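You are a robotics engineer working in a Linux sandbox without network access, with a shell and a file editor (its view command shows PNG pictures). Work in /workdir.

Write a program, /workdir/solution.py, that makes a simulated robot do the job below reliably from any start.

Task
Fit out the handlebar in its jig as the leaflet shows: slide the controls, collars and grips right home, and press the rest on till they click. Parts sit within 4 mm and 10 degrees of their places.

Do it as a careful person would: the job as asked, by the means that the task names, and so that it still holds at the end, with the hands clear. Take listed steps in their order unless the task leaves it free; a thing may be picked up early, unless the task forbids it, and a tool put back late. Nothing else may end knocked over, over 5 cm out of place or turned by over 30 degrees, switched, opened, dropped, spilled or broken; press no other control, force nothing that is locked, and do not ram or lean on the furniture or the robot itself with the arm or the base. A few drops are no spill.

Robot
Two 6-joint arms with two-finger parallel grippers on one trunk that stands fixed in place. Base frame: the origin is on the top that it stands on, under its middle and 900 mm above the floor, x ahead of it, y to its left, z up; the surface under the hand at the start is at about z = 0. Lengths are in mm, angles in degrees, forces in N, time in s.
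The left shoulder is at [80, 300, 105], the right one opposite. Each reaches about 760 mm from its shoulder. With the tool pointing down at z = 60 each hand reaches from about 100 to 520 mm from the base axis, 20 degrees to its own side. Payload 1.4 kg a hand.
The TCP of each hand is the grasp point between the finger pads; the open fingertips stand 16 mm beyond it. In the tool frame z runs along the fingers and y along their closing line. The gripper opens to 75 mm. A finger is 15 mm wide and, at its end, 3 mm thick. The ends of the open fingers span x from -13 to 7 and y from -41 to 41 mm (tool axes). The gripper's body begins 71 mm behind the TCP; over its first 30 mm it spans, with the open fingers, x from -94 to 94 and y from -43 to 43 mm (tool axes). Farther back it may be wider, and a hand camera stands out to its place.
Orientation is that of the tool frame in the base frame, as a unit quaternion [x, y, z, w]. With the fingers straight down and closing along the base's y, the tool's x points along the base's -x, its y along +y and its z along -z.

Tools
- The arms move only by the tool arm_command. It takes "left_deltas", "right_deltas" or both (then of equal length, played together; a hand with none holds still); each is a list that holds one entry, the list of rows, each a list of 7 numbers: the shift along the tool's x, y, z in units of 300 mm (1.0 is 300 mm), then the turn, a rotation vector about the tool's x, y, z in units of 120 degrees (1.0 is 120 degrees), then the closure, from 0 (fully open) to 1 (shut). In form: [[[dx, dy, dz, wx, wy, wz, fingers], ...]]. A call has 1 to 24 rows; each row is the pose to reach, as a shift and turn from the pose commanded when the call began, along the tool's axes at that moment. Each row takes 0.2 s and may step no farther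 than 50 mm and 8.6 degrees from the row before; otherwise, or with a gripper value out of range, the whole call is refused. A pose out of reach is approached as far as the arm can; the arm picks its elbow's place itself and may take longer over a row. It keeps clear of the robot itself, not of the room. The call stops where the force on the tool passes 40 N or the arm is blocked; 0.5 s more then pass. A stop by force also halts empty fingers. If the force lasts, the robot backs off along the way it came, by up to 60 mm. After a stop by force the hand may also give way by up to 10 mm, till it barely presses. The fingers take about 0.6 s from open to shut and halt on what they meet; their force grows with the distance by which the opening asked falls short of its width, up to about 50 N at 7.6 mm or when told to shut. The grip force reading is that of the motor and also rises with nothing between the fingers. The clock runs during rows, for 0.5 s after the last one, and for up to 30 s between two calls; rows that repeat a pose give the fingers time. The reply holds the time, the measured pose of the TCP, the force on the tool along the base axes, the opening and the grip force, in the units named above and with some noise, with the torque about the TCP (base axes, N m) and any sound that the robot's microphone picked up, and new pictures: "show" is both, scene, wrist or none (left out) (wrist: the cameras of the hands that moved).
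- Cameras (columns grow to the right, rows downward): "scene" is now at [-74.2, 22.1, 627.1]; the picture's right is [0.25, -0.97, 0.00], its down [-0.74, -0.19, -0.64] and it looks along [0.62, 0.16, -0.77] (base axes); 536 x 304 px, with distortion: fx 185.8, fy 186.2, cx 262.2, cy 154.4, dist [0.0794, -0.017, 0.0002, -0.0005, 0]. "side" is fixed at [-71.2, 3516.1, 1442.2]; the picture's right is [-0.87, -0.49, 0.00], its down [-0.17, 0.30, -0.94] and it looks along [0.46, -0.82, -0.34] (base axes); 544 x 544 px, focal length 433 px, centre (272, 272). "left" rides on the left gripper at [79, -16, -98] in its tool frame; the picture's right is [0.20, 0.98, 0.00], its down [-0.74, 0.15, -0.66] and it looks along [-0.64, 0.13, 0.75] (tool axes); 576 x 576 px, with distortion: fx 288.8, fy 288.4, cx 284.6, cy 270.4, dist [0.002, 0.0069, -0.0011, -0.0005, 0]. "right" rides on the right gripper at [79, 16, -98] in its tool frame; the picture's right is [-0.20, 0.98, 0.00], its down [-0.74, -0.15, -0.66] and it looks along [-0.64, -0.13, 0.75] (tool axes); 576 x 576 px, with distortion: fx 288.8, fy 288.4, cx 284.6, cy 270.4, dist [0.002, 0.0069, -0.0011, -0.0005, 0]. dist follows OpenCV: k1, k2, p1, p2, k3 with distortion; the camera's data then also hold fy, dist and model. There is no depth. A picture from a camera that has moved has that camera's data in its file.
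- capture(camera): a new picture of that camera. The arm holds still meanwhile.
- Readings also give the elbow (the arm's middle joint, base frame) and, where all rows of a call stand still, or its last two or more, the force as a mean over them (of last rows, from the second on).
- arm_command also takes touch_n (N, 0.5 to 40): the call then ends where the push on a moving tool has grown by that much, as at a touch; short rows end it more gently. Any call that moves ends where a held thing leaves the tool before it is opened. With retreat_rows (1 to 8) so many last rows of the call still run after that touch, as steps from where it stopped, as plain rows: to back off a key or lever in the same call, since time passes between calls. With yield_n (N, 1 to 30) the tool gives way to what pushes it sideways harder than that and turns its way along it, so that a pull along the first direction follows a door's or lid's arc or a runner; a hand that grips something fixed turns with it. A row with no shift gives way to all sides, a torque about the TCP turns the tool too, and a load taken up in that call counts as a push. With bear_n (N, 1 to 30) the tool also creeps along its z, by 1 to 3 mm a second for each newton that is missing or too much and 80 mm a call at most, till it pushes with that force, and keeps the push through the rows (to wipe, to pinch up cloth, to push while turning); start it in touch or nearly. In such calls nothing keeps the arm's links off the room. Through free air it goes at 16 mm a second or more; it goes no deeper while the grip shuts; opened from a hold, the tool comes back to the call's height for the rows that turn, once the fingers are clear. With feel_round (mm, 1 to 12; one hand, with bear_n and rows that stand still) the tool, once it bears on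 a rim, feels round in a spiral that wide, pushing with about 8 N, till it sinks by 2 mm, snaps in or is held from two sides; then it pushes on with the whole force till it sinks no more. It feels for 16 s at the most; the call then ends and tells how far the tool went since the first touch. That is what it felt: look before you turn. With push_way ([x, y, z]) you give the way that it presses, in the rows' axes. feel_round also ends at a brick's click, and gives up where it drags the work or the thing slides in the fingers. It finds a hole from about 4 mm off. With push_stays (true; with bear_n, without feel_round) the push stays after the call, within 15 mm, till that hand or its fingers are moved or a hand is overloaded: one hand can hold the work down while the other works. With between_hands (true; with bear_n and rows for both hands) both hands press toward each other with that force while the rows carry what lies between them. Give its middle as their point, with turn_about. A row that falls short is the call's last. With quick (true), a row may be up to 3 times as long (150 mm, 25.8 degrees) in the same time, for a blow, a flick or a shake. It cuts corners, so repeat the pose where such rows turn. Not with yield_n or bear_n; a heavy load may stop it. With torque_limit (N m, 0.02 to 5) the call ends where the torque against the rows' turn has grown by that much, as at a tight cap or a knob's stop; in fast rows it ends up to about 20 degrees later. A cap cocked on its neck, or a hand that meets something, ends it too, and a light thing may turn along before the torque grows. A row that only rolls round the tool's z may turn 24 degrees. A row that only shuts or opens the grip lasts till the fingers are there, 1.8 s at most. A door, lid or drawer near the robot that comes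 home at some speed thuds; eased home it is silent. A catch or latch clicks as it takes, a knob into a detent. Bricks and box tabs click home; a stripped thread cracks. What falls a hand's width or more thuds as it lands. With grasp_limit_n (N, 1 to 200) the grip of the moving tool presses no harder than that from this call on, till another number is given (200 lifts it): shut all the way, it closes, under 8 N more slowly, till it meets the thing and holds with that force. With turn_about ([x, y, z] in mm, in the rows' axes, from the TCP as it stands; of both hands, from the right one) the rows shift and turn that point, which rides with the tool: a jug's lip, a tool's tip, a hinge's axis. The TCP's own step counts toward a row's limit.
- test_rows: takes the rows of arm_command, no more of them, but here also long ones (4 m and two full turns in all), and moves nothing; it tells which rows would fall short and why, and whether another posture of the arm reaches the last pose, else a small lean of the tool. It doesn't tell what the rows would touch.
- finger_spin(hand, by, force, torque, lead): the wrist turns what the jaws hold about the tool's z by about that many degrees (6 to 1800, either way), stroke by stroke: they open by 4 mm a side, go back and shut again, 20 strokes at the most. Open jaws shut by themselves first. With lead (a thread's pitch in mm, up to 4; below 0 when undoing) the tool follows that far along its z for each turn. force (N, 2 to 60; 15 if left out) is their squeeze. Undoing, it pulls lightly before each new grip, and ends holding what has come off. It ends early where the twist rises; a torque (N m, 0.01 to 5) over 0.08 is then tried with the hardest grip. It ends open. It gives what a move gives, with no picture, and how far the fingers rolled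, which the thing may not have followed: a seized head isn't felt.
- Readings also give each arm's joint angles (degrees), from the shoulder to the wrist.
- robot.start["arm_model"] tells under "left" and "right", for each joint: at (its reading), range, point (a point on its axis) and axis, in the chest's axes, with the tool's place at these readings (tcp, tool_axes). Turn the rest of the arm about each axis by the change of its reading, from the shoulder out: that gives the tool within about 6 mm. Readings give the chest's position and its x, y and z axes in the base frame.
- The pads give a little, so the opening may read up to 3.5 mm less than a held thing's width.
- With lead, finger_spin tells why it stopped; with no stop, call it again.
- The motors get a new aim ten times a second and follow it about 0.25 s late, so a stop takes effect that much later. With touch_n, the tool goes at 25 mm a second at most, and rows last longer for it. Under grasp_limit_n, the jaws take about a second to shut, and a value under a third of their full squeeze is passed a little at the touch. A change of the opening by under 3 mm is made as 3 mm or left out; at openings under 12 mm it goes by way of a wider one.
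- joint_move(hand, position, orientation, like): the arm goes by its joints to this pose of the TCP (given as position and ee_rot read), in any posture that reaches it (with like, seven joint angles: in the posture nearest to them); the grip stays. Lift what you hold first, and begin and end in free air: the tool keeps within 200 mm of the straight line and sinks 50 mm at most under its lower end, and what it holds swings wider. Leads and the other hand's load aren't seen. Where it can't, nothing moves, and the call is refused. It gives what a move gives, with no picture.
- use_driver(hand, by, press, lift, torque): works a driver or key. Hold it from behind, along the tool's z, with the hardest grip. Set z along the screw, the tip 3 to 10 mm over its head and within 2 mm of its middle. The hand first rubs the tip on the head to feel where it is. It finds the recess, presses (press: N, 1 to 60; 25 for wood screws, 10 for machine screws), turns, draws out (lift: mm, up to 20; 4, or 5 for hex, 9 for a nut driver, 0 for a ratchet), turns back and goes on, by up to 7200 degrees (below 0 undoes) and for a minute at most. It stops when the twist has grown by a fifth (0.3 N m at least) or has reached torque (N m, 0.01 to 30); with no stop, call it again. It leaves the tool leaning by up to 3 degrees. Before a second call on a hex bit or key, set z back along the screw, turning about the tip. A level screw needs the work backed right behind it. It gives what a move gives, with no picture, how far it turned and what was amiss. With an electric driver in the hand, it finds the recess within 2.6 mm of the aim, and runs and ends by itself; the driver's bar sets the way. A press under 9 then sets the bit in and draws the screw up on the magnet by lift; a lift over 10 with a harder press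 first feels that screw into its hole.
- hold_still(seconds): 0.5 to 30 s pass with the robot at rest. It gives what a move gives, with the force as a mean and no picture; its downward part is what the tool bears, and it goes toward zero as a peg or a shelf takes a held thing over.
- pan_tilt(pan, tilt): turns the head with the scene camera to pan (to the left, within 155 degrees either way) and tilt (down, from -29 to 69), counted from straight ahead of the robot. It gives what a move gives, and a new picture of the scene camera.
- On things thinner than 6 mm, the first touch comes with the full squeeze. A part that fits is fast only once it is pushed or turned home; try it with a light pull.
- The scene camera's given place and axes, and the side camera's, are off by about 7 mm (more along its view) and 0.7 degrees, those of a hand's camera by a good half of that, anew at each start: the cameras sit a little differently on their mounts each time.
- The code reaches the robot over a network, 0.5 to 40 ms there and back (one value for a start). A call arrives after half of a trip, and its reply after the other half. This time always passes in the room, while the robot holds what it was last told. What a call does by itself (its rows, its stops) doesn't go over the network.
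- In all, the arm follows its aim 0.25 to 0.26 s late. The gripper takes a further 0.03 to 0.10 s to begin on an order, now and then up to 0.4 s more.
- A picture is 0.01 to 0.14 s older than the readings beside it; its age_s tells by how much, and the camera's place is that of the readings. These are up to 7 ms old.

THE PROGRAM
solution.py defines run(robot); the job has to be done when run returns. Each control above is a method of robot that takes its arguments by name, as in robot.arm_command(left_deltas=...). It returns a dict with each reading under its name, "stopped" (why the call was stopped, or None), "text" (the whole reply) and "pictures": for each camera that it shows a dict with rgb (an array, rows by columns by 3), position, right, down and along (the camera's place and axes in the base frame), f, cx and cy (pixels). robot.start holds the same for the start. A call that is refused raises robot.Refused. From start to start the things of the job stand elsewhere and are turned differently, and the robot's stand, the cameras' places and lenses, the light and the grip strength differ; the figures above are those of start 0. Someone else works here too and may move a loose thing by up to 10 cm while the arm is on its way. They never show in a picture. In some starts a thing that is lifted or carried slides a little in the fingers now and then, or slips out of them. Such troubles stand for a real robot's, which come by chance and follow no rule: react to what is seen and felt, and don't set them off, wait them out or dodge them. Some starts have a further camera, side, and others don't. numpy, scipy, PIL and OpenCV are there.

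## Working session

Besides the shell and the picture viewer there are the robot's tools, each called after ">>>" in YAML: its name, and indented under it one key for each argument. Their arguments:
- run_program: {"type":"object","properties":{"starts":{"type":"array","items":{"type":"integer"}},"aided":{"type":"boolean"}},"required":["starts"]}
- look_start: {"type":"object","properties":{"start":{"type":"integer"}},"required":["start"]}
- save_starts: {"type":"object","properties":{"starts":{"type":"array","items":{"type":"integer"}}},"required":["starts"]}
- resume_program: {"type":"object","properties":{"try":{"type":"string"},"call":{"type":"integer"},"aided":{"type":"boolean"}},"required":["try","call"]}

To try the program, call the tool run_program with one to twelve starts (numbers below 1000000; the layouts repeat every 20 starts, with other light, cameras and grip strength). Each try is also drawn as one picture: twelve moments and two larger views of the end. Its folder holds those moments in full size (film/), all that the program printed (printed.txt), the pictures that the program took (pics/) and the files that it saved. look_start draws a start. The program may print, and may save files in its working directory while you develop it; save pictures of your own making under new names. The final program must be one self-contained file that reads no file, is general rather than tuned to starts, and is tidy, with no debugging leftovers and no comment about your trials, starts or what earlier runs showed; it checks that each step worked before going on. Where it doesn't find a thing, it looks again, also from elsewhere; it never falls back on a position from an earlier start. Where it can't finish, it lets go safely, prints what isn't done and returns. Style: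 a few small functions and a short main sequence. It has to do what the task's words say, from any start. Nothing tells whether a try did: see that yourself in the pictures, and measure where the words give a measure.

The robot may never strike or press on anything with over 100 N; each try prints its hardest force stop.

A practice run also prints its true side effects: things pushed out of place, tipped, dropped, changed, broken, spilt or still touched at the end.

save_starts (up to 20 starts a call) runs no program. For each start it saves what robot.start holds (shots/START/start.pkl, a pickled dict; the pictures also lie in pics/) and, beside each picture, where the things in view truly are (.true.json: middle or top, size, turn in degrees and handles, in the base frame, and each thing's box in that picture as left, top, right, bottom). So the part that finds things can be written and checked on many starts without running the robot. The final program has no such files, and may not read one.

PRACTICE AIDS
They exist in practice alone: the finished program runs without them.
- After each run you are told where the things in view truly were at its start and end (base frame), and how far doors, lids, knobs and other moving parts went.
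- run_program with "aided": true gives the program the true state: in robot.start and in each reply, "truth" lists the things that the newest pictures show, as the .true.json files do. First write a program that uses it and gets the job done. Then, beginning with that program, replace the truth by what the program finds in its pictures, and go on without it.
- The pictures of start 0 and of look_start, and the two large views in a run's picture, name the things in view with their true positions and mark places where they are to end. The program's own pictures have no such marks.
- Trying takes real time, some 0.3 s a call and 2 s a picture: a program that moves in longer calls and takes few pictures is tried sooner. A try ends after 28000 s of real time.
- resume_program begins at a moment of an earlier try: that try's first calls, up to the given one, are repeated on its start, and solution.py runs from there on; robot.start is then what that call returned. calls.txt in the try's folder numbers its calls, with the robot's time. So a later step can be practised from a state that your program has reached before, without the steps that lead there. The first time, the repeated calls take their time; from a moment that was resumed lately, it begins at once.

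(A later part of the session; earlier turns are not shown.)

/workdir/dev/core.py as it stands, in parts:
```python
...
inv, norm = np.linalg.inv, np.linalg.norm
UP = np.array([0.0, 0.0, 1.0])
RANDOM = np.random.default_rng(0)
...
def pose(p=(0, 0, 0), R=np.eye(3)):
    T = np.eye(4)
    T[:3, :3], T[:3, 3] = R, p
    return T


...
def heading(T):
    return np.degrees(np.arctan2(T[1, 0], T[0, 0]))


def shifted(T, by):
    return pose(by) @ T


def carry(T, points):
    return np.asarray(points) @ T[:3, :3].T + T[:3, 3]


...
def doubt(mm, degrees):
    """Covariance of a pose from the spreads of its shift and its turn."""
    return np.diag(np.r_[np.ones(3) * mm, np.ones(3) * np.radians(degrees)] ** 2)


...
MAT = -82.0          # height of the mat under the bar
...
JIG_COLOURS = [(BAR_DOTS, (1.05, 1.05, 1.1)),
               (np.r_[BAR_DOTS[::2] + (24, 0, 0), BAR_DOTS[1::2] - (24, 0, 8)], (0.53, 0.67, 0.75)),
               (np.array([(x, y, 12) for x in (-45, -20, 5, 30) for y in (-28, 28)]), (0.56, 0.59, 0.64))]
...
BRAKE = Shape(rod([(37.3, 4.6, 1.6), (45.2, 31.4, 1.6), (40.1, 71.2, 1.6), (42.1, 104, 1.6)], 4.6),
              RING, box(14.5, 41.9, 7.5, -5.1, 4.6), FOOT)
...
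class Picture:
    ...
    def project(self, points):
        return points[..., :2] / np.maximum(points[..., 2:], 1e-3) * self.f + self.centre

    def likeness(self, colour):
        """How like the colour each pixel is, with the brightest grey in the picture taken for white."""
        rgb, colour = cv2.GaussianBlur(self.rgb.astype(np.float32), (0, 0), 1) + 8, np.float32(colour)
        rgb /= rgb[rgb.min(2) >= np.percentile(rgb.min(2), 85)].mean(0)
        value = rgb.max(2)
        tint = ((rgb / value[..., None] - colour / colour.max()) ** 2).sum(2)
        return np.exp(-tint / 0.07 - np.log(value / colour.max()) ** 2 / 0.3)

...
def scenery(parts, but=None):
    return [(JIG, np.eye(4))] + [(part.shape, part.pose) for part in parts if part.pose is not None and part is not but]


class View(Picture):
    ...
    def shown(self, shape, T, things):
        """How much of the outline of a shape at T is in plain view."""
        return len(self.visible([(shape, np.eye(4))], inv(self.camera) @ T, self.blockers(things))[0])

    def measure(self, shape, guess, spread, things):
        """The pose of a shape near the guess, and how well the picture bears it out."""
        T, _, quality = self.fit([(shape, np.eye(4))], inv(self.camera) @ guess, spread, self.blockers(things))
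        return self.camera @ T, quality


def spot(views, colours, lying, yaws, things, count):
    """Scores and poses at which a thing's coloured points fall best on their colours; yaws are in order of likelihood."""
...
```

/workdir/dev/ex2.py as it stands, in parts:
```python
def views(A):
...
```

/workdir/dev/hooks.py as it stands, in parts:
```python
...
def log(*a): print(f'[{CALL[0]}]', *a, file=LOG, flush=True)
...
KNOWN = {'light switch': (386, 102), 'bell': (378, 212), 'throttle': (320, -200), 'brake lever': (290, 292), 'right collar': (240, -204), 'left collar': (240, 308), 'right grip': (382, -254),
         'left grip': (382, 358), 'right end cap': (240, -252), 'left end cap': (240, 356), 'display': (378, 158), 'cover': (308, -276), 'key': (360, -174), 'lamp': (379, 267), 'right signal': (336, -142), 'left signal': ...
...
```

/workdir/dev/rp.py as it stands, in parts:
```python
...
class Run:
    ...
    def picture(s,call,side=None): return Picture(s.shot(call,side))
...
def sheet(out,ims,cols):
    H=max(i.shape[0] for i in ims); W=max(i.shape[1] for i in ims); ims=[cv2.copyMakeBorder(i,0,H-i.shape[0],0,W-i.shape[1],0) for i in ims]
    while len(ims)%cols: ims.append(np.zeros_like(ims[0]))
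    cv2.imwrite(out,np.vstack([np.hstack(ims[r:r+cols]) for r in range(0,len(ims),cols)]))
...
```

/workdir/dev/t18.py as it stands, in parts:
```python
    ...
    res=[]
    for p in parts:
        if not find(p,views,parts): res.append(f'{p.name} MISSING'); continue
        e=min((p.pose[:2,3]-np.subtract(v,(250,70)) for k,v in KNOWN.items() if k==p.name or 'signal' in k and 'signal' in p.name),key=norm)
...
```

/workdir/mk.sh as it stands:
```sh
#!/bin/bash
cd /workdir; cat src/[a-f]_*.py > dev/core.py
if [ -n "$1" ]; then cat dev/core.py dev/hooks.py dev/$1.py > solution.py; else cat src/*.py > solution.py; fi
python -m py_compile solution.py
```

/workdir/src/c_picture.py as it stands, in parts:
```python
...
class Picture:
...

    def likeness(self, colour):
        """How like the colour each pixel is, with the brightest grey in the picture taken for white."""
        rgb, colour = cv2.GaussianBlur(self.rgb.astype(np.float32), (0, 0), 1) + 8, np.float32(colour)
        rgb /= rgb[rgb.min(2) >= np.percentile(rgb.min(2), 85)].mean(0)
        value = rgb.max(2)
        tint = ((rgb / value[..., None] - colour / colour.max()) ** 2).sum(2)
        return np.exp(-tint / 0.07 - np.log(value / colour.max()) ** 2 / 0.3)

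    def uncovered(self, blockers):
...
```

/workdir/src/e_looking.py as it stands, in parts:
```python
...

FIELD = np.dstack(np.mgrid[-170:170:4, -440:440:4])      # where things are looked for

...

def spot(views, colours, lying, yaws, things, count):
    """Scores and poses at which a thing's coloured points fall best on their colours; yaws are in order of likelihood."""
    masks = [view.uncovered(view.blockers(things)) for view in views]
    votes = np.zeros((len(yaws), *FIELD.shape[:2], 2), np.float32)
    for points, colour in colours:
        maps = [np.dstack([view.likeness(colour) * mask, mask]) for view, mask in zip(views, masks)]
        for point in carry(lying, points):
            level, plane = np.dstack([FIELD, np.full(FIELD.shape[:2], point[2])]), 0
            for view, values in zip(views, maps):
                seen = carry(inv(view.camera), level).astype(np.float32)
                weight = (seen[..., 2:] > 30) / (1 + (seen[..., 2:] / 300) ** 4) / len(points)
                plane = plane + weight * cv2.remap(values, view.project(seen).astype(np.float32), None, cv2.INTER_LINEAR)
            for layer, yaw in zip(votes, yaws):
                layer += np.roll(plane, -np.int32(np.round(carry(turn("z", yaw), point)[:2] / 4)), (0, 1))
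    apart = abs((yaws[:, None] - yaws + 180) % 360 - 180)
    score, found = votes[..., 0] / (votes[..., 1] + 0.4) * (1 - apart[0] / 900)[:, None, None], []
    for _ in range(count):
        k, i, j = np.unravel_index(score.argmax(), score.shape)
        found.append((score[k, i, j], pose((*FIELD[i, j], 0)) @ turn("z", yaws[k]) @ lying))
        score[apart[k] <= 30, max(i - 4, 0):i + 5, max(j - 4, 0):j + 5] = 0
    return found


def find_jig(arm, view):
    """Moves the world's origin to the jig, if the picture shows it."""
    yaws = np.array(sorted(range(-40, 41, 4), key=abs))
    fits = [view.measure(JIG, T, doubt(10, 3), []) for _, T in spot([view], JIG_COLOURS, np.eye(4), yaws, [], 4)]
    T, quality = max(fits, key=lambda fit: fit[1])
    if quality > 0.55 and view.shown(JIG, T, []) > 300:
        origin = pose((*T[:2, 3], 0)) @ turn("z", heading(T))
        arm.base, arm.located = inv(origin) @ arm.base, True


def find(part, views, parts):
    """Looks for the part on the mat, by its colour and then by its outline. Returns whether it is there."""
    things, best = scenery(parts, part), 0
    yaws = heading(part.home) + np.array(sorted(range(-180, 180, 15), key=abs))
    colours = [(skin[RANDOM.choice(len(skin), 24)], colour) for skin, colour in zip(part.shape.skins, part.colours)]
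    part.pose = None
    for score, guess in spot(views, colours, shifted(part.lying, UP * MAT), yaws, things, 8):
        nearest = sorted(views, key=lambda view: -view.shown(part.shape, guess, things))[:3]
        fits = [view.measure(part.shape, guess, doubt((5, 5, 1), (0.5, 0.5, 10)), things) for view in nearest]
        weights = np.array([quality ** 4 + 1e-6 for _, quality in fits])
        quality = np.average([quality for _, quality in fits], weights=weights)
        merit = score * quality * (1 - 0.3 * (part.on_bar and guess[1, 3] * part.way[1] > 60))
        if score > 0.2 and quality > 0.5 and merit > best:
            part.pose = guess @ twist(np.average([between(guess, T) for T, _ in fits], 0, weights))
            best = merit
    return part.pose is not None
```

View /workdir/dev/o.png

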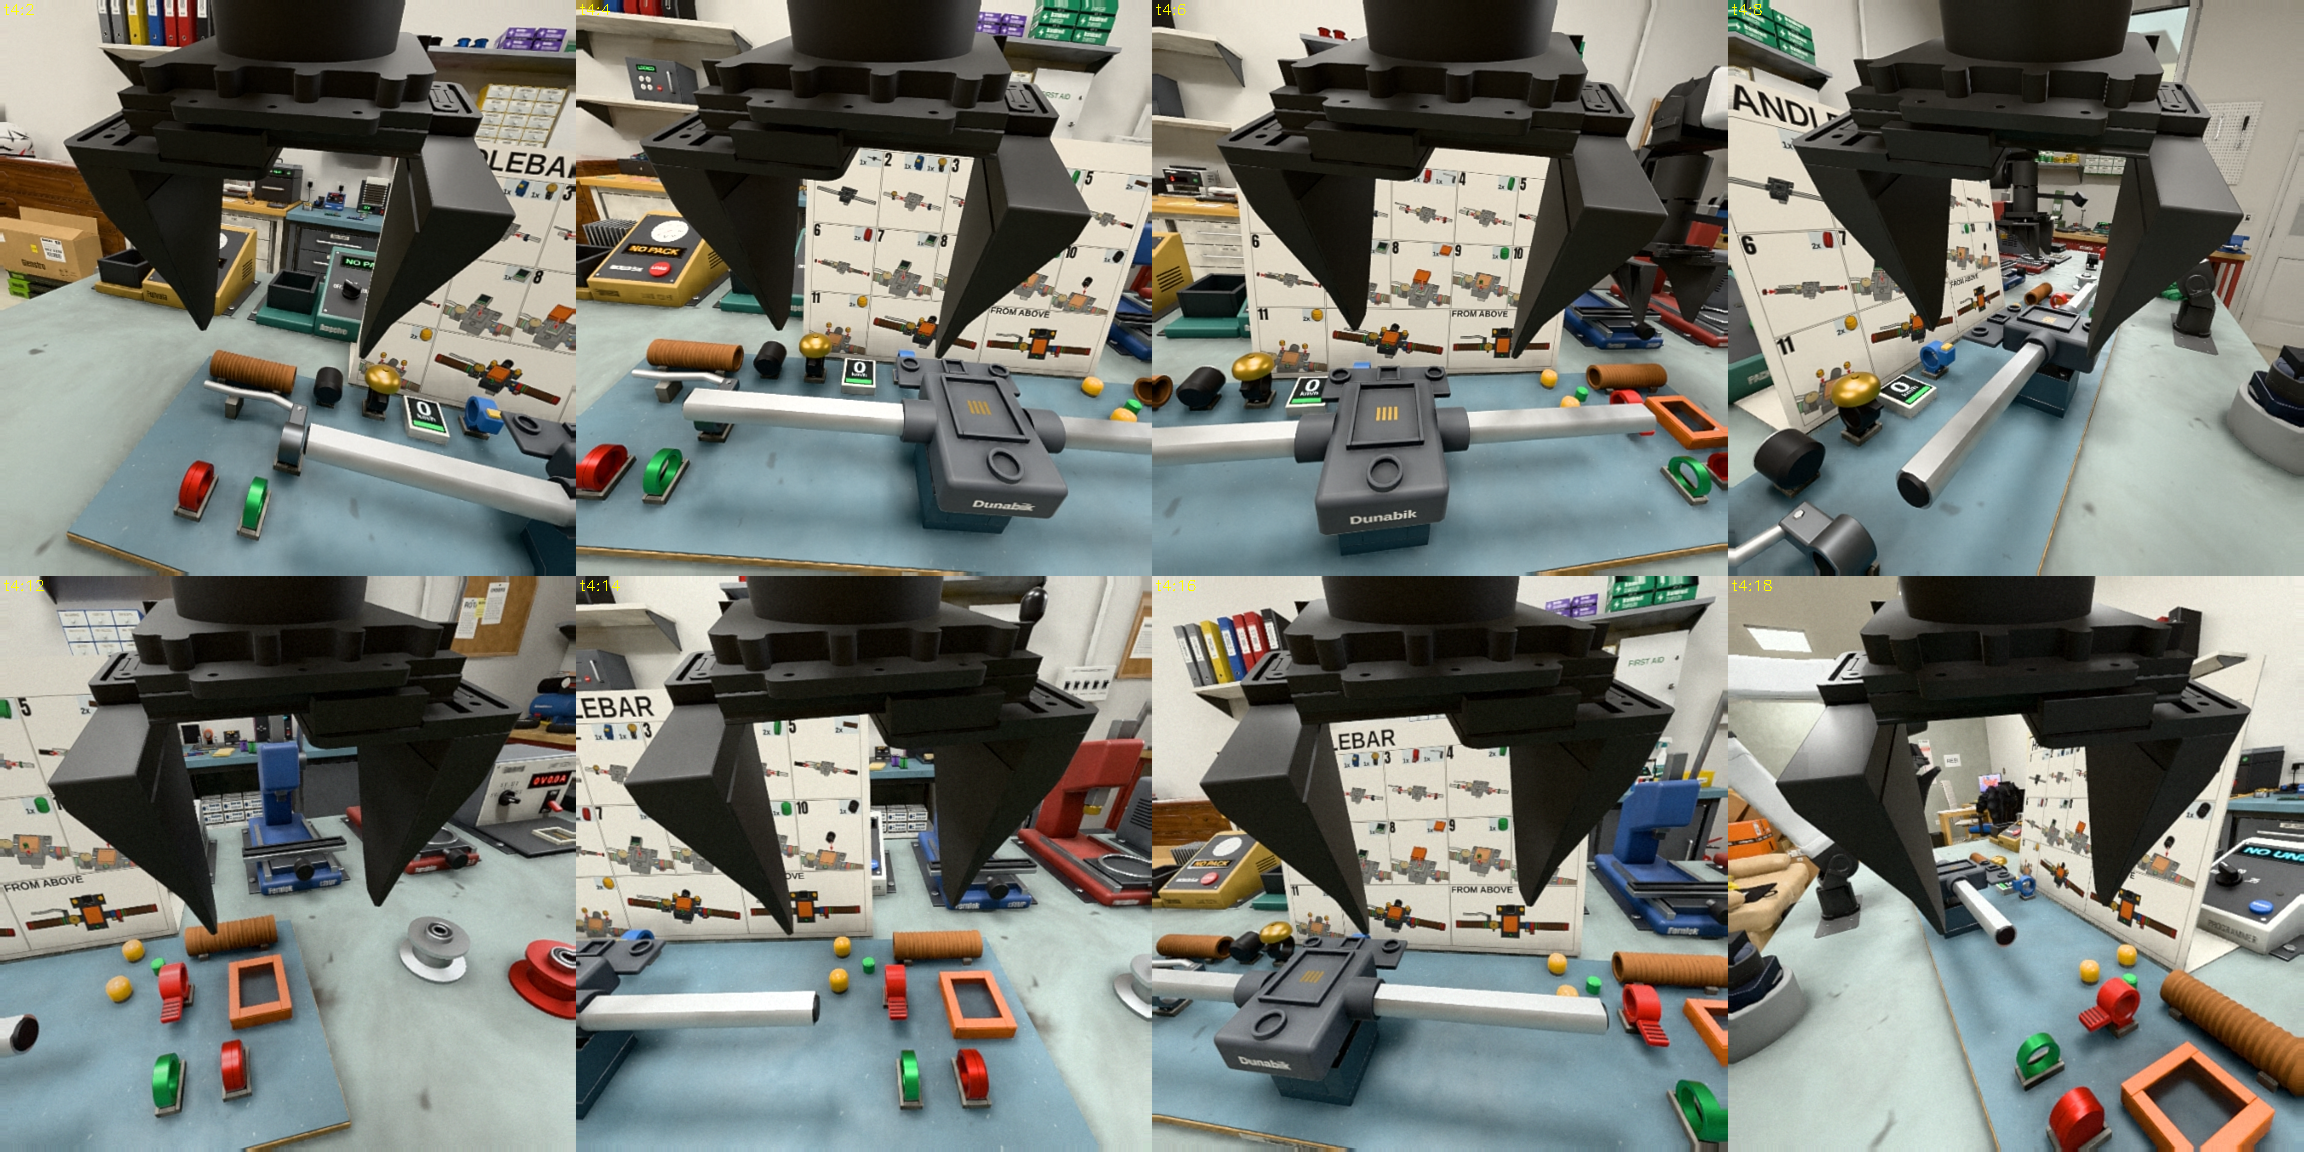

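```bash
cd /workdir && export OMP_NUM_THREADS=1 OPENBLAS_NUM_THREADS=1 && cat > dev/t19.py <<'EOF'
src=open('/workdir/dev/t18.py').read().split("    res=[]")[0]
exec(src+'''
    for p in parts[:3]: p.pose = pose(np.r_[np.subtract(KNOWN[p.name], (250, 70)), MAT], p.home[:3, :3])@p.lying
    part=parts[3]; things=scenery(parts,part)
    colours = [(skin[RANDOM.choice(len(skin), 24)], colour) for skin, colour in zip(part.shape.skins, part.colours)]
    yaws = heading(part.home) + np.array(sorted(range(-180, 180, 15), key=abs))
    print(*['%.2f %s %d;'%(sc,T[:2,3],heading(T)) for sc,T in spot(views,colours,shifted(part.lying, UP * MAT),yaws,things,8)])
    T=pose((40,222,MAT))@part.lying
    for v in views[:4]:
        for dots,col in colours:
            uv=v.project(carry(inv(v.camera)@T,dots)).astype(np.float32)[None]
            print('%.2f'%cv2.remap(v.likeness(col),uv,None,1).mean(),end=' ')
        print(v.shown(BRAKE,T,things),'%.2f'%v.measure(BRAKE,T,doubt((5,5,1),(.5,.5,10)),things)[1],end=' | ')
    print()
''')
EOF
python dev/t19.py "(6,8,4,2)" 4 6 7 8
```

```text
4 left True [-254.5  -93.3] 2 0.74 0.81 0.75 0.88 right True [-239.8 -100.8] 1 0.77 0.68 0.82 0.79
0.65 [ -98. -392.] -75; 0.65 [-94. 424.] -45; 0.65 [-110. -412.] -59; 0.64 [ -90. -368.] -90; 0.63 [-118. -316.] 0; 0.63 [-118. -436.] -45; 0.62 [ -78. -348.] -105; 0.62 [ -98. -440.] -45;
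0.00 0.00 0.00 0 0.00 | 0.13 0.40 0.31 77 0.48 | 0.63 0.14 0.17 77 0.65 | 0.51 0.37 0.31 130 0.66 | 
6 left True [-244.8  -60.9] 1 0.74 0.80 0.75 0.91 right True [-259.1  -60.2] 1 0.70 0.61 0.76 0.56
0.64 [ -86. -396.] -75; 0.63 [-102. -436.] -45; 0.62 [-114.  428.] -45; 0.61 [-110. -408.] -59; 0.61 [-134.  356.] -29; 0.60 [-114. -328.] 14; 0.60 [ -86. -372.] -90; 0.60 [-134.  384.] -45;
0.00 0.00 0.00 1 0.00 | 0.17 0.38 0.41 58 0.56 | 0.62 0.18 0.21 78 0.63 | 0.62 0.38 0.29 104 0.61 | 
7 left True [-250.8  -58.1] -2 0.74 0.80 0.76 0.88 right True [-249.8  -93. ] 4 0.72 0.66 0.77 0.60
0.64 [ -98. -408.] -59; 0.63 [-102.  428.] -45; 0.63 [ -82. -376.] -90; 0.63 [ -90. -440.] -59; 0.62 [-102. -340.] 29; 0.61 [-102. -388.] -75; 0.60 [ -74. -356.] -105; 0.60 [-122. -324.] 14;
0.00 0.00 0.01 0 0.00 | 0.07 0.34 0.35 67 0.52 | 0.35 0.28 0.32 77 0.63 | 0.34 0.42 0.34 103 0.67 | 
8 left True [-251.6  -92.2] 2 0.77 0.82 0.79 0.92 right True [-239.8  -83.8] -1 0.72 0.65 0.80 0.80
0.68 [-110. -428.] -45; 0.67 [ -86. -368.] -90; 0.67 [-102. -392.] -75; 0.66 [-90. 432.] -29; 0.66 [-130. -328.] 14; 0.65 [ -82. -348.] -105; 0.65 [-110. -336.] 14; 0.65 [-126. -408.] -59;
0.00 0.00 0.00 0 0.00 | 0.00 0.33 0.28 48 0.64 | 0.41 0.14 0.26 76 0.63 | 0.38 0.39 0.33 111 0.64 | 
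```

```bash
cd /workdir && export OMP_NUM_THREADS=1 OPENBLAS_NUM_THREADS=1 && python - <<'EOF'
p='src/e_looking.py'; s=open(p).read()
s=s.replace('''    score, found = votes[..., 0] / (votes[..., 1] + 0.4) * (1 - apart[0] / 900)[:, None, None], []
''','''    score, found = votes[..., 0] / (votes[..., 1] + 0.4), []
    score = (score - cv2.blur(score.mean(0), (21, 21))) * (1 - apart[0] / 600)[:, None, None]
''')
s=s.replace("if score > 0.2 and","if score > 0.12 and")
open(p,'w').write(s)
EOF
./mk.sh e4; python dev/t19.py "(6,8,4,2)" 4 6 7 8
```

```text
4 left False [-280.    0.] 0 left False [-280.    0.] 0 left True [-244.3  -94.9] 3 0.68 0.86 right True [-239.6  -98. ] 0 0.71 0.67 0.82 0.82
0.40 [ -90. -372.] -90; 0.40 [-102. -392.] -75; 0.39 [ -82. -352.] -105; 0.39 [-102. -436.] -45; 0.39 [-110. -412.] -59; 0.38 [-150. -296.] 0; 0.37 [-134. -416.] -59; 0.37 [-134. -436.] -45;
0.45 0.23 0.14 74 0.49 | 0.39 0.44 0.32 128 0.69 | 0.39 0.24 0.14 38 0.62 | 0.35 0.42 0.62 0 0.00 | 
6 left False [-280.    0.] 0 left True [-251.8  -69.7] 1 0.79 0.75 0.91 right True [-259.1  -60.3] 1 0.70 0.62 0.73 0.57
0.39 [-122.  284.] 0; 0.38 [-130.  332.] -14; 0.37 [-126.  312.] -14; 0.37 [-122.  264.] 0; 0.36 [ -82. -376.] -90; 0.36 [ -86. -396.] -75; 0.35 [-134.  356.] -29; 0.34 [ -90. -416.] -59;
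0.23 0.37 0.35 61 0.53 | 0.60 0.21 0.15 77 0.71 | 0.60 0.44 0.33 104 0.62 | 0.46 0.26 0.05 32 0.44 | 
7 left False [-280.    0.] 0 left True [-255.4  -61. ] -2 0.79 0.75 0.87 right True [-249.8  -92.7] 4 0.73 0.65 0.76 0.61
0.36 [ -82. -380.] -90; 0.35 [ -90. -436.] -59; 0.35 [ -94. -400.] -75; 0.34 [ -78. -348.] -105; 0.34 [-142. -308.] 0; 0.34 [-122.  356.] -29; 0.33 [-94. 436.] -59; 0.33 [ -98. -344.] 29;
0.09 0.28 0.48 65 0.45 | 0.48 0.29 0.26 75 0.65 | 0.44 0.50 0.43 102 0.64 | 0.43 0.39 0.16 41 0.46 | 
8 left False [-280.    0.] 0 left False [-280.    0.] 0 left True [-243.4  -89. ] 2 0.79 0.93 right True [-239.8  -83.9] -0 0.73 0.66 0.80 0.82
0.41 [-106. -408.] -59; 0.40 [ -94. -380.] -75; 0.39 [ -94. -440.] -29; 0.38 [ -82. -360.] -90; 0.38 [-154. -308.] 14; 0.37 [-130. -320.] 14; 0.37 [-106. -332.] 14; 0.36 [-90. 436.] -29;
0.47 0.16 0.13 78 0.66 | 0.44 0.31 0.43 111 0.67 | 0.60 0.31 0.03 39 0.67 | 0.26 0.46 0.58 0 0.00 | 
```

```bash
cd /workdir && export OMP_NUM_THREADS=1 OPENBLAS_NUM_THREADS=1 && python - <<'EOF'
p='src/e_looking.py'; s=open(p).read()
s=s.replace('''    score, found = votes[..., 0] / (votes[..., 1] + 0.4), []
    score = (score - cv2.blur(score.mean(0), (21, 21))) * (1 - apart[0] / 600)[:, None, None]
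''','''    score, found = votes[..., 0] / (votes[..., 1] + 0.4) * (1 - apart[0] / 600)[:, None, None], []
''')
open(p,'w').write(s)
EOF
./mk.sh e4; cat > dev/t22.py <<'EOF'
import sys; sys.argv=['x']; exec(open('/workdir/dev/rp.py').read().split("if __name__")[0])
ims=[]
for n in (4,7,9,13):
    R=Run(f'011_start{n}')
    for c in (2,12):
        P=R.picture(c); g=np.sqrt((P.gx**2+P.gy**2).sum(2))
        L=P.likeness((0.9,0.9,0.95))
        top=L-cv2.morphologyEx(L,cv2.MORPH_OPEN,np.ones((25,25)))
        ims+= [P.rgb[::-1,::-1,::-1][288:].copy()]+[cv2.cvtColor(np.uint8(np.clip(x,0,1)*255)[::-1,::-1][288:].copy(),cv2.COLOR_GRAY2BGR) for x in (L,top)]
sheet('dev/o.png',ims,3)
EOF
python dev/t22.py
```

```text
(no output)
```

View /workdir/dev/o.png

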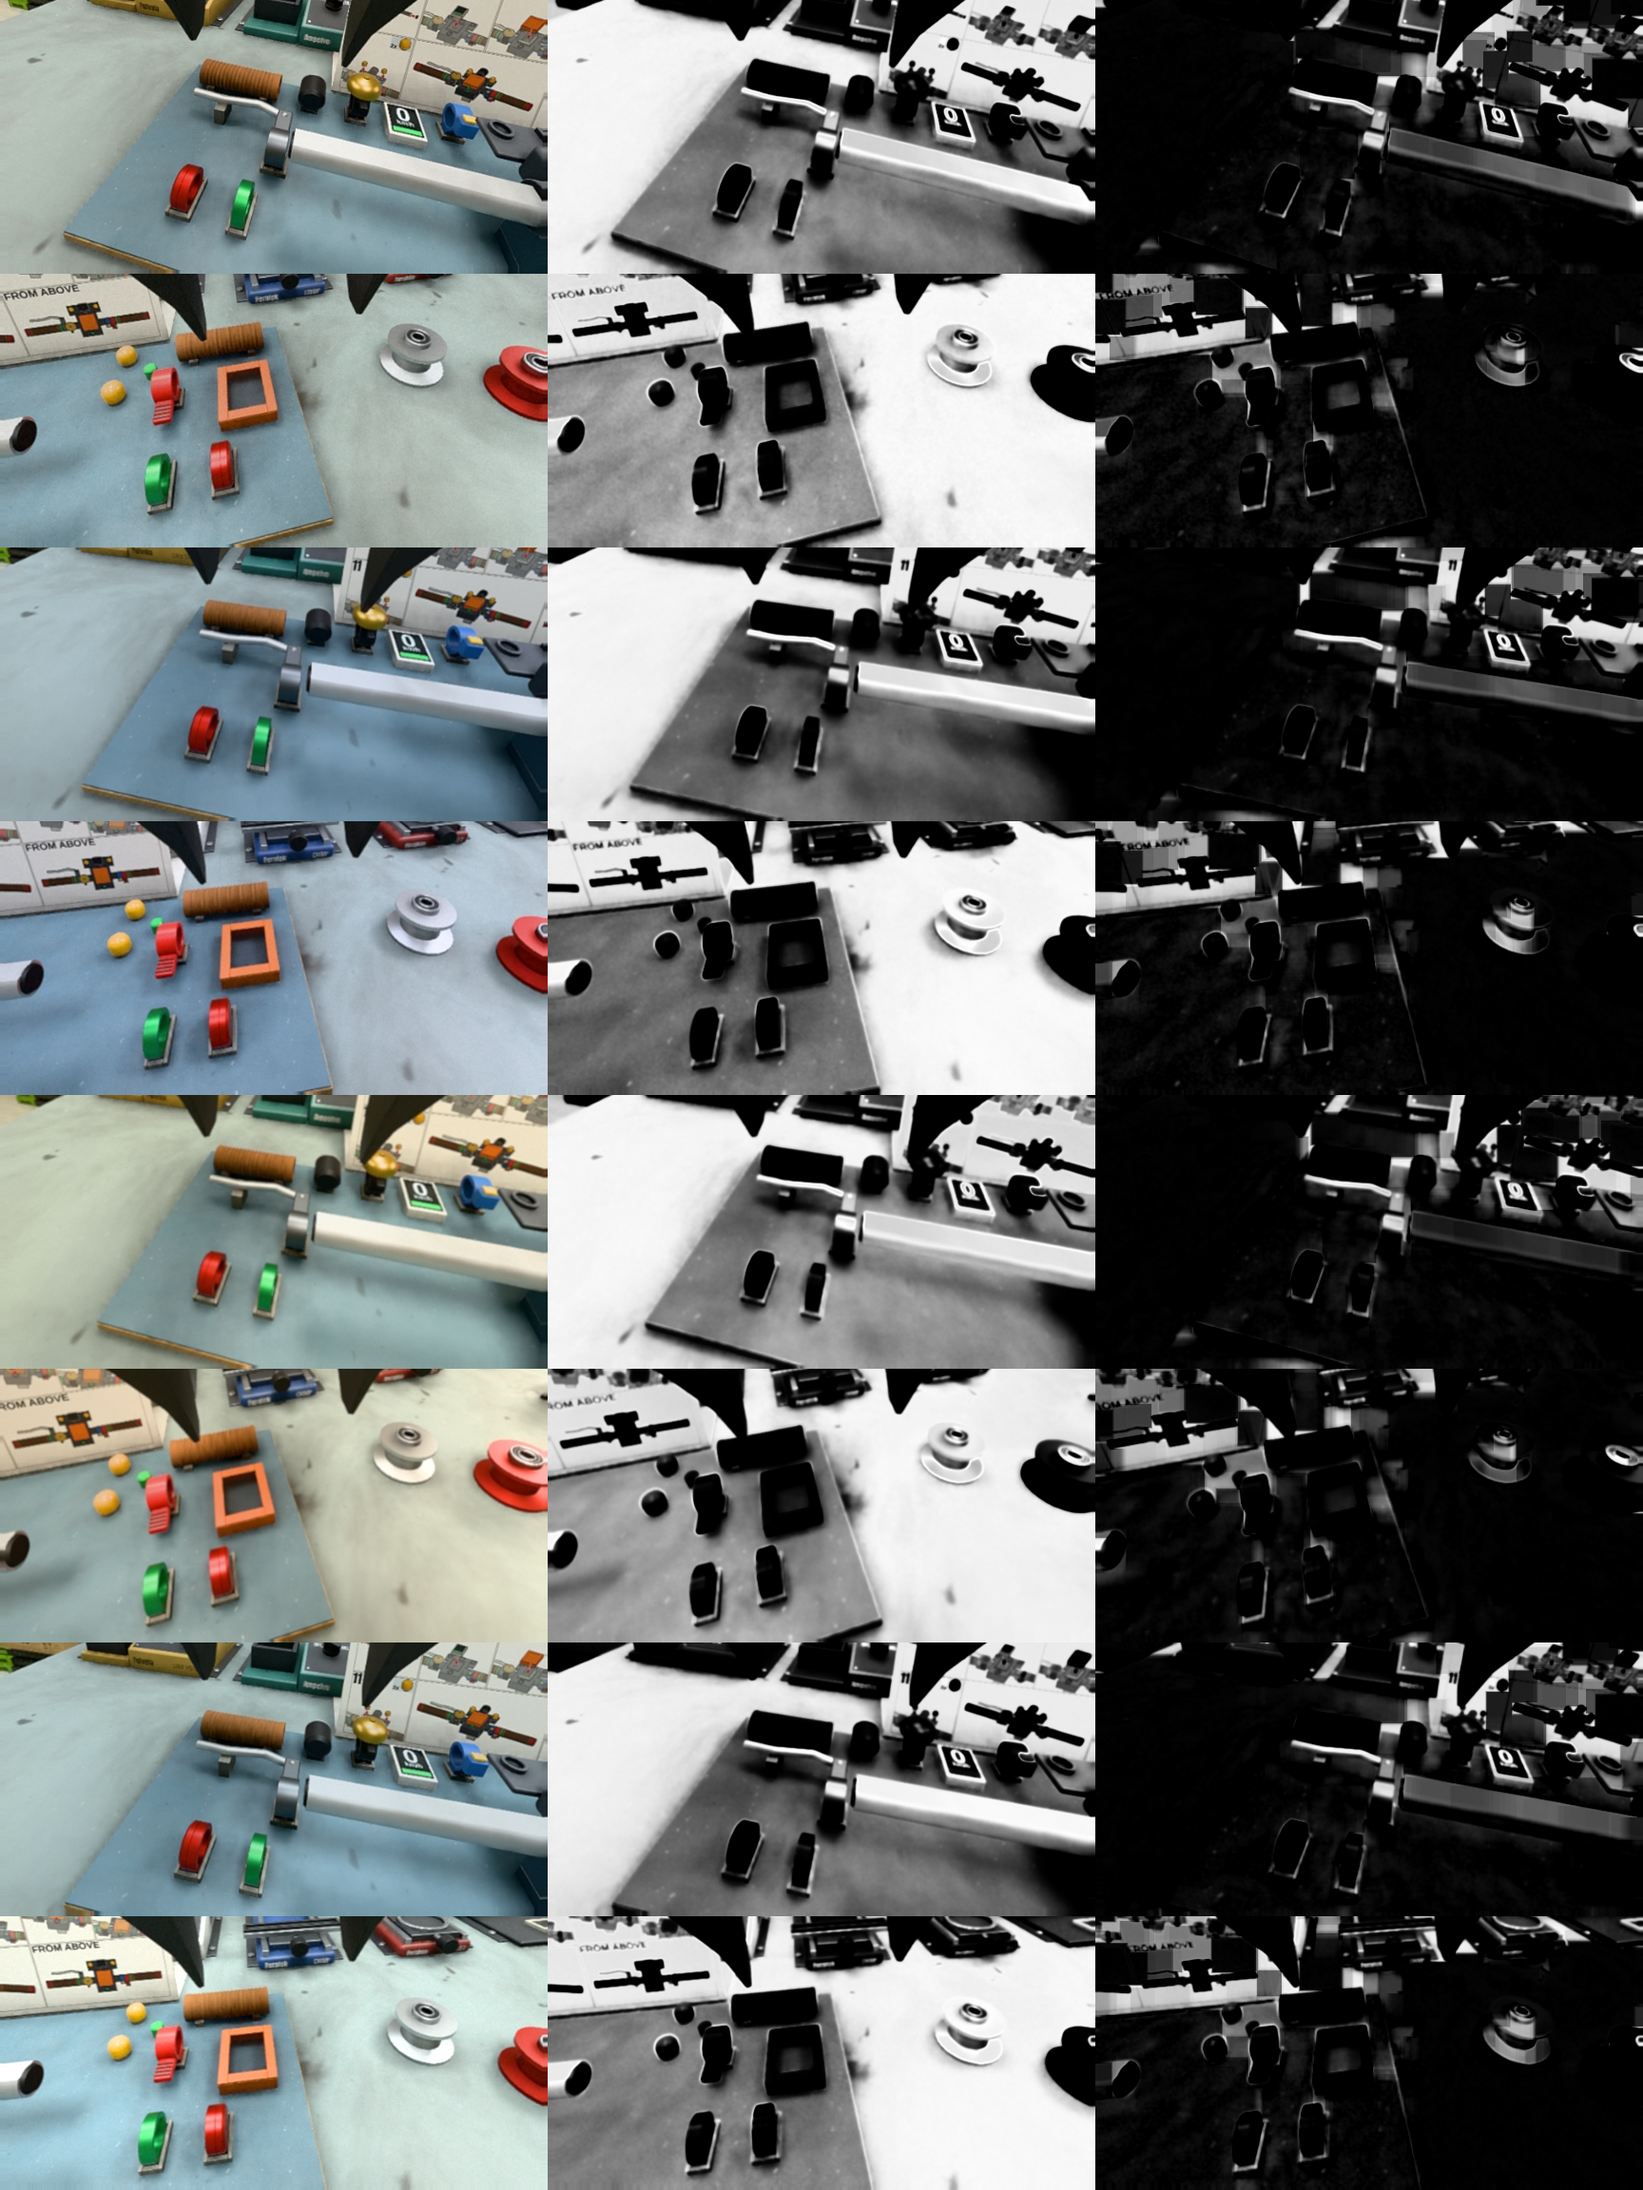

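```bash
cd /workdir && export OMP_NUM_THREADS=1 OPENBLAS_NUM_THREADS=1 && python - <<'EOF'
p='src/c_picture.py'; s=open(p).read()
s=s.replace('''    def likeness(self, colour):
        """How like the colour each pixel is, with the brightest grey in the picture taken for white."""''','''    def likeness(self, colour, width):
        """How like the colour each pixel is, in patches up to this width. The brightest grey is taken for white."""''')
s=s.replace('''        return np.exp(-tint / 0.07 - np.log(value / colour.max()) ** 2 / 0.3)
''','''        like = np.exp(-tint / 0.07 - np.log(value / colour.max()) ** 2 / 0.3)
        return cv2.morphologyEx(like, cv2.MORPH_TOPHAT, np.ones((width, width)))
''')
open(p,'w').write(s)
p='src/e_looking.py'; s=open(p).read()
s=s.replace("def spot(views, colours, lying, yaws, things, count):","def spot(views, colours, width, lying, yaws, things, count):")
s=s.replace("view.likeness(colour)","view.likeness(colour, width)")
s=s.replace("spot([view], JIG_COLOURS, np.eye(4)","spot([view], JIG_COLOURS, 301, np.eye(4)")
s=s.replace("spot(views, colours, shifted(","spot(views, colours, 41, shifted(")
open(p,'w').write(s)
EOF
./mk.sh e4; (python dev/t18.py "(6,8,4,2)" 4 6 7 8 9 10 > /tmp/a.txt &  python dev/t18.py "(6,8,4,2)" 11 12 13 14 15 16 > /tmp/b.txt; wait); cat /tmp/a.txt /tmp/b.txt
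```

```text
4 left True [-254.5  -93.5] 2 0.74 0.82 0.76 0.87 right True [-239.8 -100.8] 1 0.77 0.68 0.82 0.79
     swit 1 bell 0 thro 1 brake lever MISSING coll 0 coll 1 grip 1 grip 1 cap 0 cap 0 disp 1 cove 1 key 1 lamp 3/-174 sign 1 sign 1 t 25
6 left True [-244.8  -60.9] 1 0.73 0.80 0.75 0.92 right True [-259.1  -60.4] 1 0.71 0.60 0.73 0.58
     swit 1 bell 1 thro 2 brake lever MISSING coll 1 coll 1 grip 1 grip 2 cap 2/-4 cap 1 disp 1 cove 1 key 1 lamp 0 sign 1 sign 2 t 27
7 left True [-250.7  -58. ] -2 0.74 0.78 0.77 0.84 right True [-249.8  -92.8] 4 0.75 0.64 0.76 0.58
     swit 1 bell 1 thro 1 leve 4 coll 1 coll 2 grip 2/180 grip 0 cap 0 cap 0 disp 2 cove 1 key 1 lamp 2 sign 1 sign 2 t 28
8 left True [-251.6  -92.2] 2 0.77 0.84 0.79 0.92 right True [-240.2  -81.8] -1 0.63 0.65 0.78 0.62
     swit 1 bell 1 thro 3 brake lever MISSING coll 3 coll 1 grip 1 grip 0 cap 3 cap 0 disp 1 cove 6 key 6 lamp 1 sign 4 sign 2 t 28
9 left True [-246.   -65.6] 1 0.73 0.79 0.71 0.75 right True [-237.8  -81.6] -2 0.60 0.65 0.78 0.66
     swit 2 bell 1 thro 4 brake lever MISSING coll 1 coll 1/180 grip 5 grip 1 cap 2/4 cap 1 disp 1 cove 5 key 5 lamp 1 sign 2 sign 4 t 28
10 left True [-239.8  -65.3] 2 0.70 0.78 0.76 0.75 right True [-251.6 -105.5] 2 0.68 0.57 0.82 0.56
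     swit 2 bell 1 thro 1 brake lever MISSING coll 1 coll 0 grip 3 grip 1 cap 1 cap 1 disp 2 cove 0 key 0 lamp 2 sign 1 sign 0 t 28
11 left True [-248.8  -69.6] 0 0.76 0.81 0.77 0.92 right True [-249.3  -74.7] -2 0.76 0.66 0.83 0.85
     swit 0/-7 bell 0 thro 0 brake lever MISSING coll 0 coll 0 grip 2 grip 3 cap 0 cap 0 disp 2 cove 1 key 1 lamp 2/-177 sign 1 sign 0 t 25
12 left True [-250.1  -88.1] 0 0.71 0.79 0.75 0.83 right True [-257.5  -77.7] -0 0.67 0.67 0.79 0.94
     swit 1/-15 bell 1 thro 3 brake lever MISSING coll 2 coll 1 grip 3 grip 2 cap 2 cap 2 disp 2 cove 3 key 2 lamp 1 sign 1 sign 1 t 28
13 left True [-253.3  -84.3] -1 0.76 0.82 0.71 0.75 right True [-250.5  -90. ] 5 0.66 0.59 0.75 0.70
     swit 3 bell 1 thro 4 brake lever MISSING coll 3 coll 1 grip 9!!! grip 2 cap 3/4 cap 2 disp 2 cove 3 key 4 lamp 1 sign 5 sign 6 t 28
14 left True [-248.7  -79. ] 2 0.68 0.74 0.67 0.77 right True [-253.2  -74.6] 1 0.76 0.64 0.79 0.87
     swit 2 bell 2 thro 1 brake lever MISSING coll 0 coll 1 grip 1 grip 1 cap 1 cap 2 disp 2 cove 1 key 1 lamp 2 sign 1 sign 1 t 28
15 left True [-253.3  -87.4] 0 0.78 0.81 0.76 0.92 right True [-251.8  -54.1] -2 0.67 0.70 0.76 0.72
     swit 1 bell 0 thro 1 leve 4 coll 0 coll 1 grip 1 grip 1 cap 1 cap 2/-178 disp 1 cove 1 key 1 lamp 3/179 sign 0 sign 0 t 28
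16 left True [-253.5  -73.3] -3 0.77 0.82 0.79 0.89 right True [-260.9  -63.2] 1 0.71 0.68 0.81 0.90
     swit 4 bell 1 thro 1 brake lever MISSING coll 1 coll 0 grip 0 grip 1 cap 1 cap 1 disp 2 cove 1 key 0 lamp 1 sign 1 sign 1 t 27
```

```bash
cd /workdir && export OMP_NUM_THREADS=1 OPENBLAS_NUM_THREADS=1 && sed -i 's/spot(views,colours,shifted/spot(views,colours,41,shifted/; s/v.likeness(col)/v.likeness(col,41)/' dev/t19.py && python dev/t19.py "(6,8,4,2)" 4 6 8 9
```

```text
4 left True [-254.5  -93.5] 2 0.74 0.82 0.76 0.87 right True [-239.8 -100.8] 1 0.77 0.68 0.82 0.79
0.51 [118. 152.] 0; 0.42 [-154. -348.] 45; 0.41 [122. 124.] 0; 0.41 [-150. -368.] 45; 0.40 [-118.  324.] 165; 0.39 [102. 172.] -14; 0.39 [ 98. 124.] -14; 0.39 [-106.  296.] 150;
0.00 0.00 0.00 0 0.00 | 0.10 0.32 0.20 78 0.49 | 0.47 0.13 0.16 77 0.36 | 0.43 0.36 0.30 130 0.67 | 
6 left True [-244.8  -60.9] 1 0.74 0.80 0.75 0.91 right True [-259.1  -60.2] 1 0.70 0.61 0.76 0.56
0.45 [122. 124.] 0; 0.45 [118. 152.] 0; 0.44 [-154. -364.] 45; 0.42 [-126.  324.] 165; 0.41 [102. 132.] -14; 0.41 [-110.  296.] 150; 0.41 [-158. -344.] 45; 0.40 [ 42. 220.] 0;
0.00 0.00 0.00 1 0.00 | 0.14 0.34 0.32 58 0.56 | 0.52 0.15 0.20 78 0.63 | 0.54 0.34 0.28 104 0.61 | 
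8 left True [-251.6  -92.1] 2 0.78 0.83 0.78 0.92 right True [-239.8  -83.8] -1 0.68 0.65 0.78 0.67
0.46 [-150. -360.] 45; 0.45 [-126. -344.] 59; 0.44 [122. 124.] 0; 0.44 [122. 152.] 0; 0.43 [-142. -392.] 45; 0.42 [-118. -368.] 59; 0.42 [102. 128.] -14; 0.41 [-158. -340.] 45;
0.00 0.00 0.00 0 0.00 | 0.07 0.11 0.17 48 0.66 | 0.22 0.18 0.17 76 0.73 | 0.31 0.33 0.26 111 0.65 | 
9 left True [-245.9  -65.6] 1 0.74 0.79 0.71 0.75 right True [-237.8  -81.6] -2 0.59 0.64 0.80 0.63
0.46 [110. 164.] -14; 0.43 [110. 144.] -14; 0.43 [-150.  428.] 45; 0.42 [-150. -360.] 45; 0.41 [-150. -440.] 45; 0.41 [-122.  320.] 165; 0.41 [106. 124.] -14; 0.40 [106.  44.] 14;
0.00 0.00 0.00 0 0.00 | 0.01 0.24 0.19 78 0.38 | 0.29 0.10 0.33 77 0.61 | 0.31 0.29 0.24 103 0.63 | 
```

```bash
cd /workdir && export OMP_NUM_THREADS=1 OPENBLAS_NUM_THREADS=1 && python - <<'EOF'
p='src/e_looking.py'; s=open(p).read()
s=s.replace("np.mgrid[-170:170:4, -440:440:4]","np.mgrid[-110:170:4, -440:440:4]")
s=s.replace("spot(views, colours, 41, shifted(","spot(views, colours, 35, shifted(")
s=s.replace('''        merit = score * quality * (1 - 0.3 * (part.on_bar and guess[1, 3] * part.way[1] > 60))
''','''        merit = score * quality ** 2 * (1 - 0.3 * (part.on_bar and guess[1, 3] * part.way[1] > 60))
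        merit *= 0.85 + 0.15 * guess[:3, 0] @ part.home[:3, 0]
''')
open(p,'w').write(s)
p='dev/t18.py'; s=open(p).read()
s=s.replace("    for p in parts:\n        if not find","    for p in sorted(parts,key=lambda p:-np.ptp(p.colours[0])):\n        if not find")
open(p,'w').write(s)
EOF
./mk.sh e4; (python dev/t18.py "(6,8,4,2)" 4 6 7 8 9 10 > /tmp/a.txt &  python dev/t18.py "(6,8,4,2)" 11 12 13 14 15 16 > /tmp/b.txt; wait); cat /tmp/a.txt /tmp/b.txt | grep -v True
```

```text
     thro 0 cove 1 sign 130!!! left signal MISSING cap 0 cap 1 disp 1 bell 0 grip 1 grip 5 swit 1 coll 1 coll 0 key 1 brake lever MISSING lamp 1 t 28
     thro 1 cove 1 sign 152!!! left signal MISSING cap 1 cap 1 disp 2 bell 0 grip 1 grip 1 swit 1 coll 0 coll 0 key 1 brake lever MISSING lamp 1 t 26
     thro 2 cove 1 sign 133!!! sign 2 cap 1 cap 1 disp 2 bell 1 grip 2 grip 2 swit 2 coll 1 coll 1 key 2 leve 5 lamp 1 t 26
     thro 1 cove 1 right signal MISSING sign 155!!! cap 0 cap 0 disp 1 bell 1 grip 1 grip 1 swit 7 coll 1 coll 1 key 2 brake lever MISSING lamp 1 t 26
     thro 1/-4 cove 1 right signal MISSING left signal MISSING cap 1 cap 2 disp 2 bell 2 grip 3 grip 1 light switch MISSING coll 0 coll 1 key 1 brake lever MISSING lamp 1/-7 t 26
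     thro 1 cove 0 right signal MISSING left signal MISSING cap 1 cap 0 disp 2 bell 1 grip 1 grip 5 swit 0/-10 coll 1 coll 0 key 1 brake lever MISSING lamp 2 t 26
     thro 0 cove 1 sign 134!!! sign 155!!! cap 0 cap 0 disp 2 bell 1 grip 1 grip 2 swit 0/-5 coll 0 coll 0 key 1 brake lever MISSING lamp 1 t 26
     thro 1 cove 0 sign 98!!! sign 79!!! cap 1 cap 1 disp 2 bell 1 grip 1 grip 0 swit 2 coll 1 coll 1 key 1 brake lever MISSING lamp 2 t 28
     thro 2 cove 3 right signal MISSING left signal MISSING cap 2 cap 1 disp 2 bell 0 grip 3 grip 1 swit 1 coll 2 coll 1 key 2 brake lever MISSING lamp 1 t 25
     thro 0 cove 1 sign 101!!! sign 126!!! cap 1 cap 2 disp 2 bell 1 grip 1 grip 0 swit 2 coll 1 coll 1 key 1 brake lever MISSING lamp 1 t 26
     thro 1 cove 0 sign 105!!! sign 0 cap 1 cap 1 disp 1 bell 1 grip 1 grip 2 swit 1 coll 1 coll 3 key 1 brake lever MISSING lamp 1 t 27
     thro 1 cove 0 sign 72!!! left signal MISSING cap 0 cap 0 disp 2 bell 1 grip 1 grip 1 swit 1/-10 coll 0 coll 1 key 0 leve 577/-4!!! lamp 1 t 26
```

```bash
cd /workdir && export OMP_NUM_THREADS=1 OPENBLAS_NUM_THREADS=1 && cat > dev/t19.py <<'EOF'
src=open('/workdir/dev/t18.py').read().split("    res=[]")[0]
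exec(src+'''
    for p in parts: p.pose = pose(np.r_[np.subtract(KNOWN[p.name], (250, 70)), MAT], p.home[:3, :3])@p.lying
    part=parts[3]; things=scenery(parts,part)
    colours = [(skin[RANDOM.choice(len(skin), 24)], colour) for skin, colour in zip(part.shape.skins, part.colours)]
    yaws = heading(part.home) + np.array(sorted(range(-180, 180, 15), key=abs))
    for cs,w in ((colours,35),(colours[:1],35),(colours[:1],21)):
        print(*['%.2f %s %d;'%(sc,T[:2,3].astype(int),heading(T)) for sc,T in spot(views,cs,w,shifted(part.lying, UP * MAT),yaws,things,8)])
    T=pose((40,222,MAT))@part.lying
    for v in views[:4]:
        for dots,col in colours:
            px=v.project(carry(inv(v.camera)@T,dots)).astype(np.float32)[None]
            rgb = cv2.GaussianBlur(v.rgb.astype(np.float32), (0, 0), 1) + 8
            rgb /= rgb[rgb.min(2) >= np.percentile(rgb.min(2), 85)].mean(0)
            print(np.int32(100*np.median(cv2.remap(rgb,px,None,1)[0],0)),end=' ')
        print(v.shown(BRAKE,T,things),'%.2f'%v.measure(BRAKE,T,doubt((5,5,1),(.5,.5,10)),things)[1],end=' | ')
    print()
''')
EOF
python dev/t19.py "(6,8,4,2)" 4 6 8 9
```

```text
4 left True [-254.5  -93.5] 2 0.74 0.82 0.76 0.87 right True [-239.8 -100.8] 1 0.77 0.68 0.82 0.79
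0.49 [118 152] 0; 0.47 [  22 -352] 0; 0.47 [106 128] 0; 0.46 [ 102 -336] 0; 0.44 [102 212] -14; 0.43 [  74 -332] -29; 0.42 [ 102 -288] -14; 0.42 [ 98 160] 0;
0.65 [ 118 -228] 0; 0.65 [ 118 -136] 0; 0.65 [ 118 -156] 0; 0.65 [ 118 -192] 0; 0.65 [ 118 -112] 0; 0.63 [118 -88] 0; 0.61 [ 118 -260] 0; 0.60 [118 -64] 0;
0.46 [118 -76] 0; 0.45 [ 118 -224] 0; 0.44 [ 122 -192] 0; 0.43 [118 -96] 0; 0.43 [ 118 -168] 0; 0.43 [  98 -212] -14; 0.42 [ 118 -244] 0; 0.41 [118 -56] 0;
[0 0 0] [0 0 0] [0 0 0] 0 0.00 | [0 0 0] [20 24 25] [64 65 68] 78 0.49 | [64 67 72] [81 82 84] [101 103 108] 77 0.36 | [49 55 60] [41 42 44] [63 64 69] 130 0.67 | 
6 left True [-244.8  -60.9] 1 0.74 0.80 0.75 0.91 right True [-259.1  -60.2] 1 0.70 0.61 0.76 0.56
0.47 [110 120] 0; 0.44 [110 156] 0; 0.44 [  22 -352] 0; 0.44 [  98 -280] -14; 0.43 [  50 -344] 14; 0.42 [ 110 -300] 0; 0.41 [  94 -332] -14; 0.40 [  22 -332] -29;
0.63 [ 118 -108] 0; 0.62 [ 118 -228] 0; 0.62 [ 118 -160] 0; 0.62 [ 118 -192] 0; 0.62 [118 -88] 0; 0.61 [ 118 -132] 0; 0.60 [ 118 -248] 0; 0.60 [118 -68] 0;
0.46 [ 118 -200] 0; 0.46 [ 118 -220] 0; 0.46 [118 -84] 0; 0.45 [ 118 -180] 0; 0.43 [ 118 -104] 0; 0.43 [118 -64] 0; 0.42 [ 118 -240] 0; 0.41 [ 122 -124] 0;
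[0 0 0] [0 0 0] [0 0 0] 1 0.00 | [0 0 0] [19 24 27] [56 58 62] 58 0.56 | [61 66 69] [58 61 63] [65 67 72] 78 0.63 | [62 64 68] [36 39 41] [66 68 74] 104 0.61 | 
8 left True [-251.6  -92.1] 2 0.78 0.83 0.78 0.92 right True [-239.8  -83.8] -1 0.68 0.65 0.78 0.67
0.45 [110 124] 0; 0.45 [110 152] 0; 0.44 [122 192] 0; 0.43 [122 260] 0; 0.43 [ 102 -276] -14; 0.43 [102 212] -14; 0.42 [  38 -340] 0; 0.41 [130 144] 14;
0.66 [ 122 -192] 0; 0.66 [ 122 -144] 0; 0.65 [ 122 -172] 0; 0.65 [ 122 -120] 0; 0.65 [ 122 -212] 0; 0.64 [ 122 -100] 0; 0.62 [ 122 -232] 0; 0.62 [122 -80] 0;
0.48 [ 122 -192] 0; 0.47 [ 122 -172] 0; 0.47 [ 122 -220] 0; 0.46 [122 -80] 0; 0.46 [ 122 -100] 0; 0.44 [ 122 -144] 0; 0.43 [ 122 -120] 0; 0.42 [ 122 -240] 0;
[0 0 0] [0 0 0] [0 0 0] 0 0.00 | [0 0 0] [0 0 0] [60 62 66] 48 0.66 | [51 58 63] [40 45 47] [ 95  96 100] 76 0.73 | [46 55 59] [31 32 33] [67 69 72] 111 0.65 | 
9 left True [-245.9  -65.6] 1 0.74 0.79 0.71 0.75 right True [-237.8  -81.6] -2 0.59 0.64 0.80 0.63
0.50 [110 164] -14; 0.46 [102 188] -45; 0.45 [106 216] -14; 0.45 [106 124] -14; 0.45 [  18 -340] -14; 0.45 [106 144] -14; 0.44 [ 102 -284] -14; 0.44 [ 102 -312] -14;
0.65 [118 -88] 0; 0.65 [ 118 -124] 0; 0.64 [ 118 -144] 0; 0.64 [ 118 -220] 0; 0.63 [ 118 -164] 0; 0.63 [ 118 -244] 0; 0.62 [ 118 -184] 0; 0.62 [118 -64] 0;
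0.49 [ 118 -208] 0; 0.47 [122 -80] 0; 0.45 [ 118 -228] 0; 0.44 [ 106 -188] -14; 0.43 [ 54 228] 0; 0.43 [102 -72] -14; 0.42 [ 118 -100] 0; 0.42 [ 118 -248] 0;
[0 0 0] [0 0 0] [0 0 0] 0 0.00 | [0 0 0] [34 36 36] [64 65 69] 78 0.38 | [44 52 59] [82 83 85] [65 67 70] 77 0.61 | [43 50 55] [50 53 56] [66 66 70] 103 0.63 | 
```

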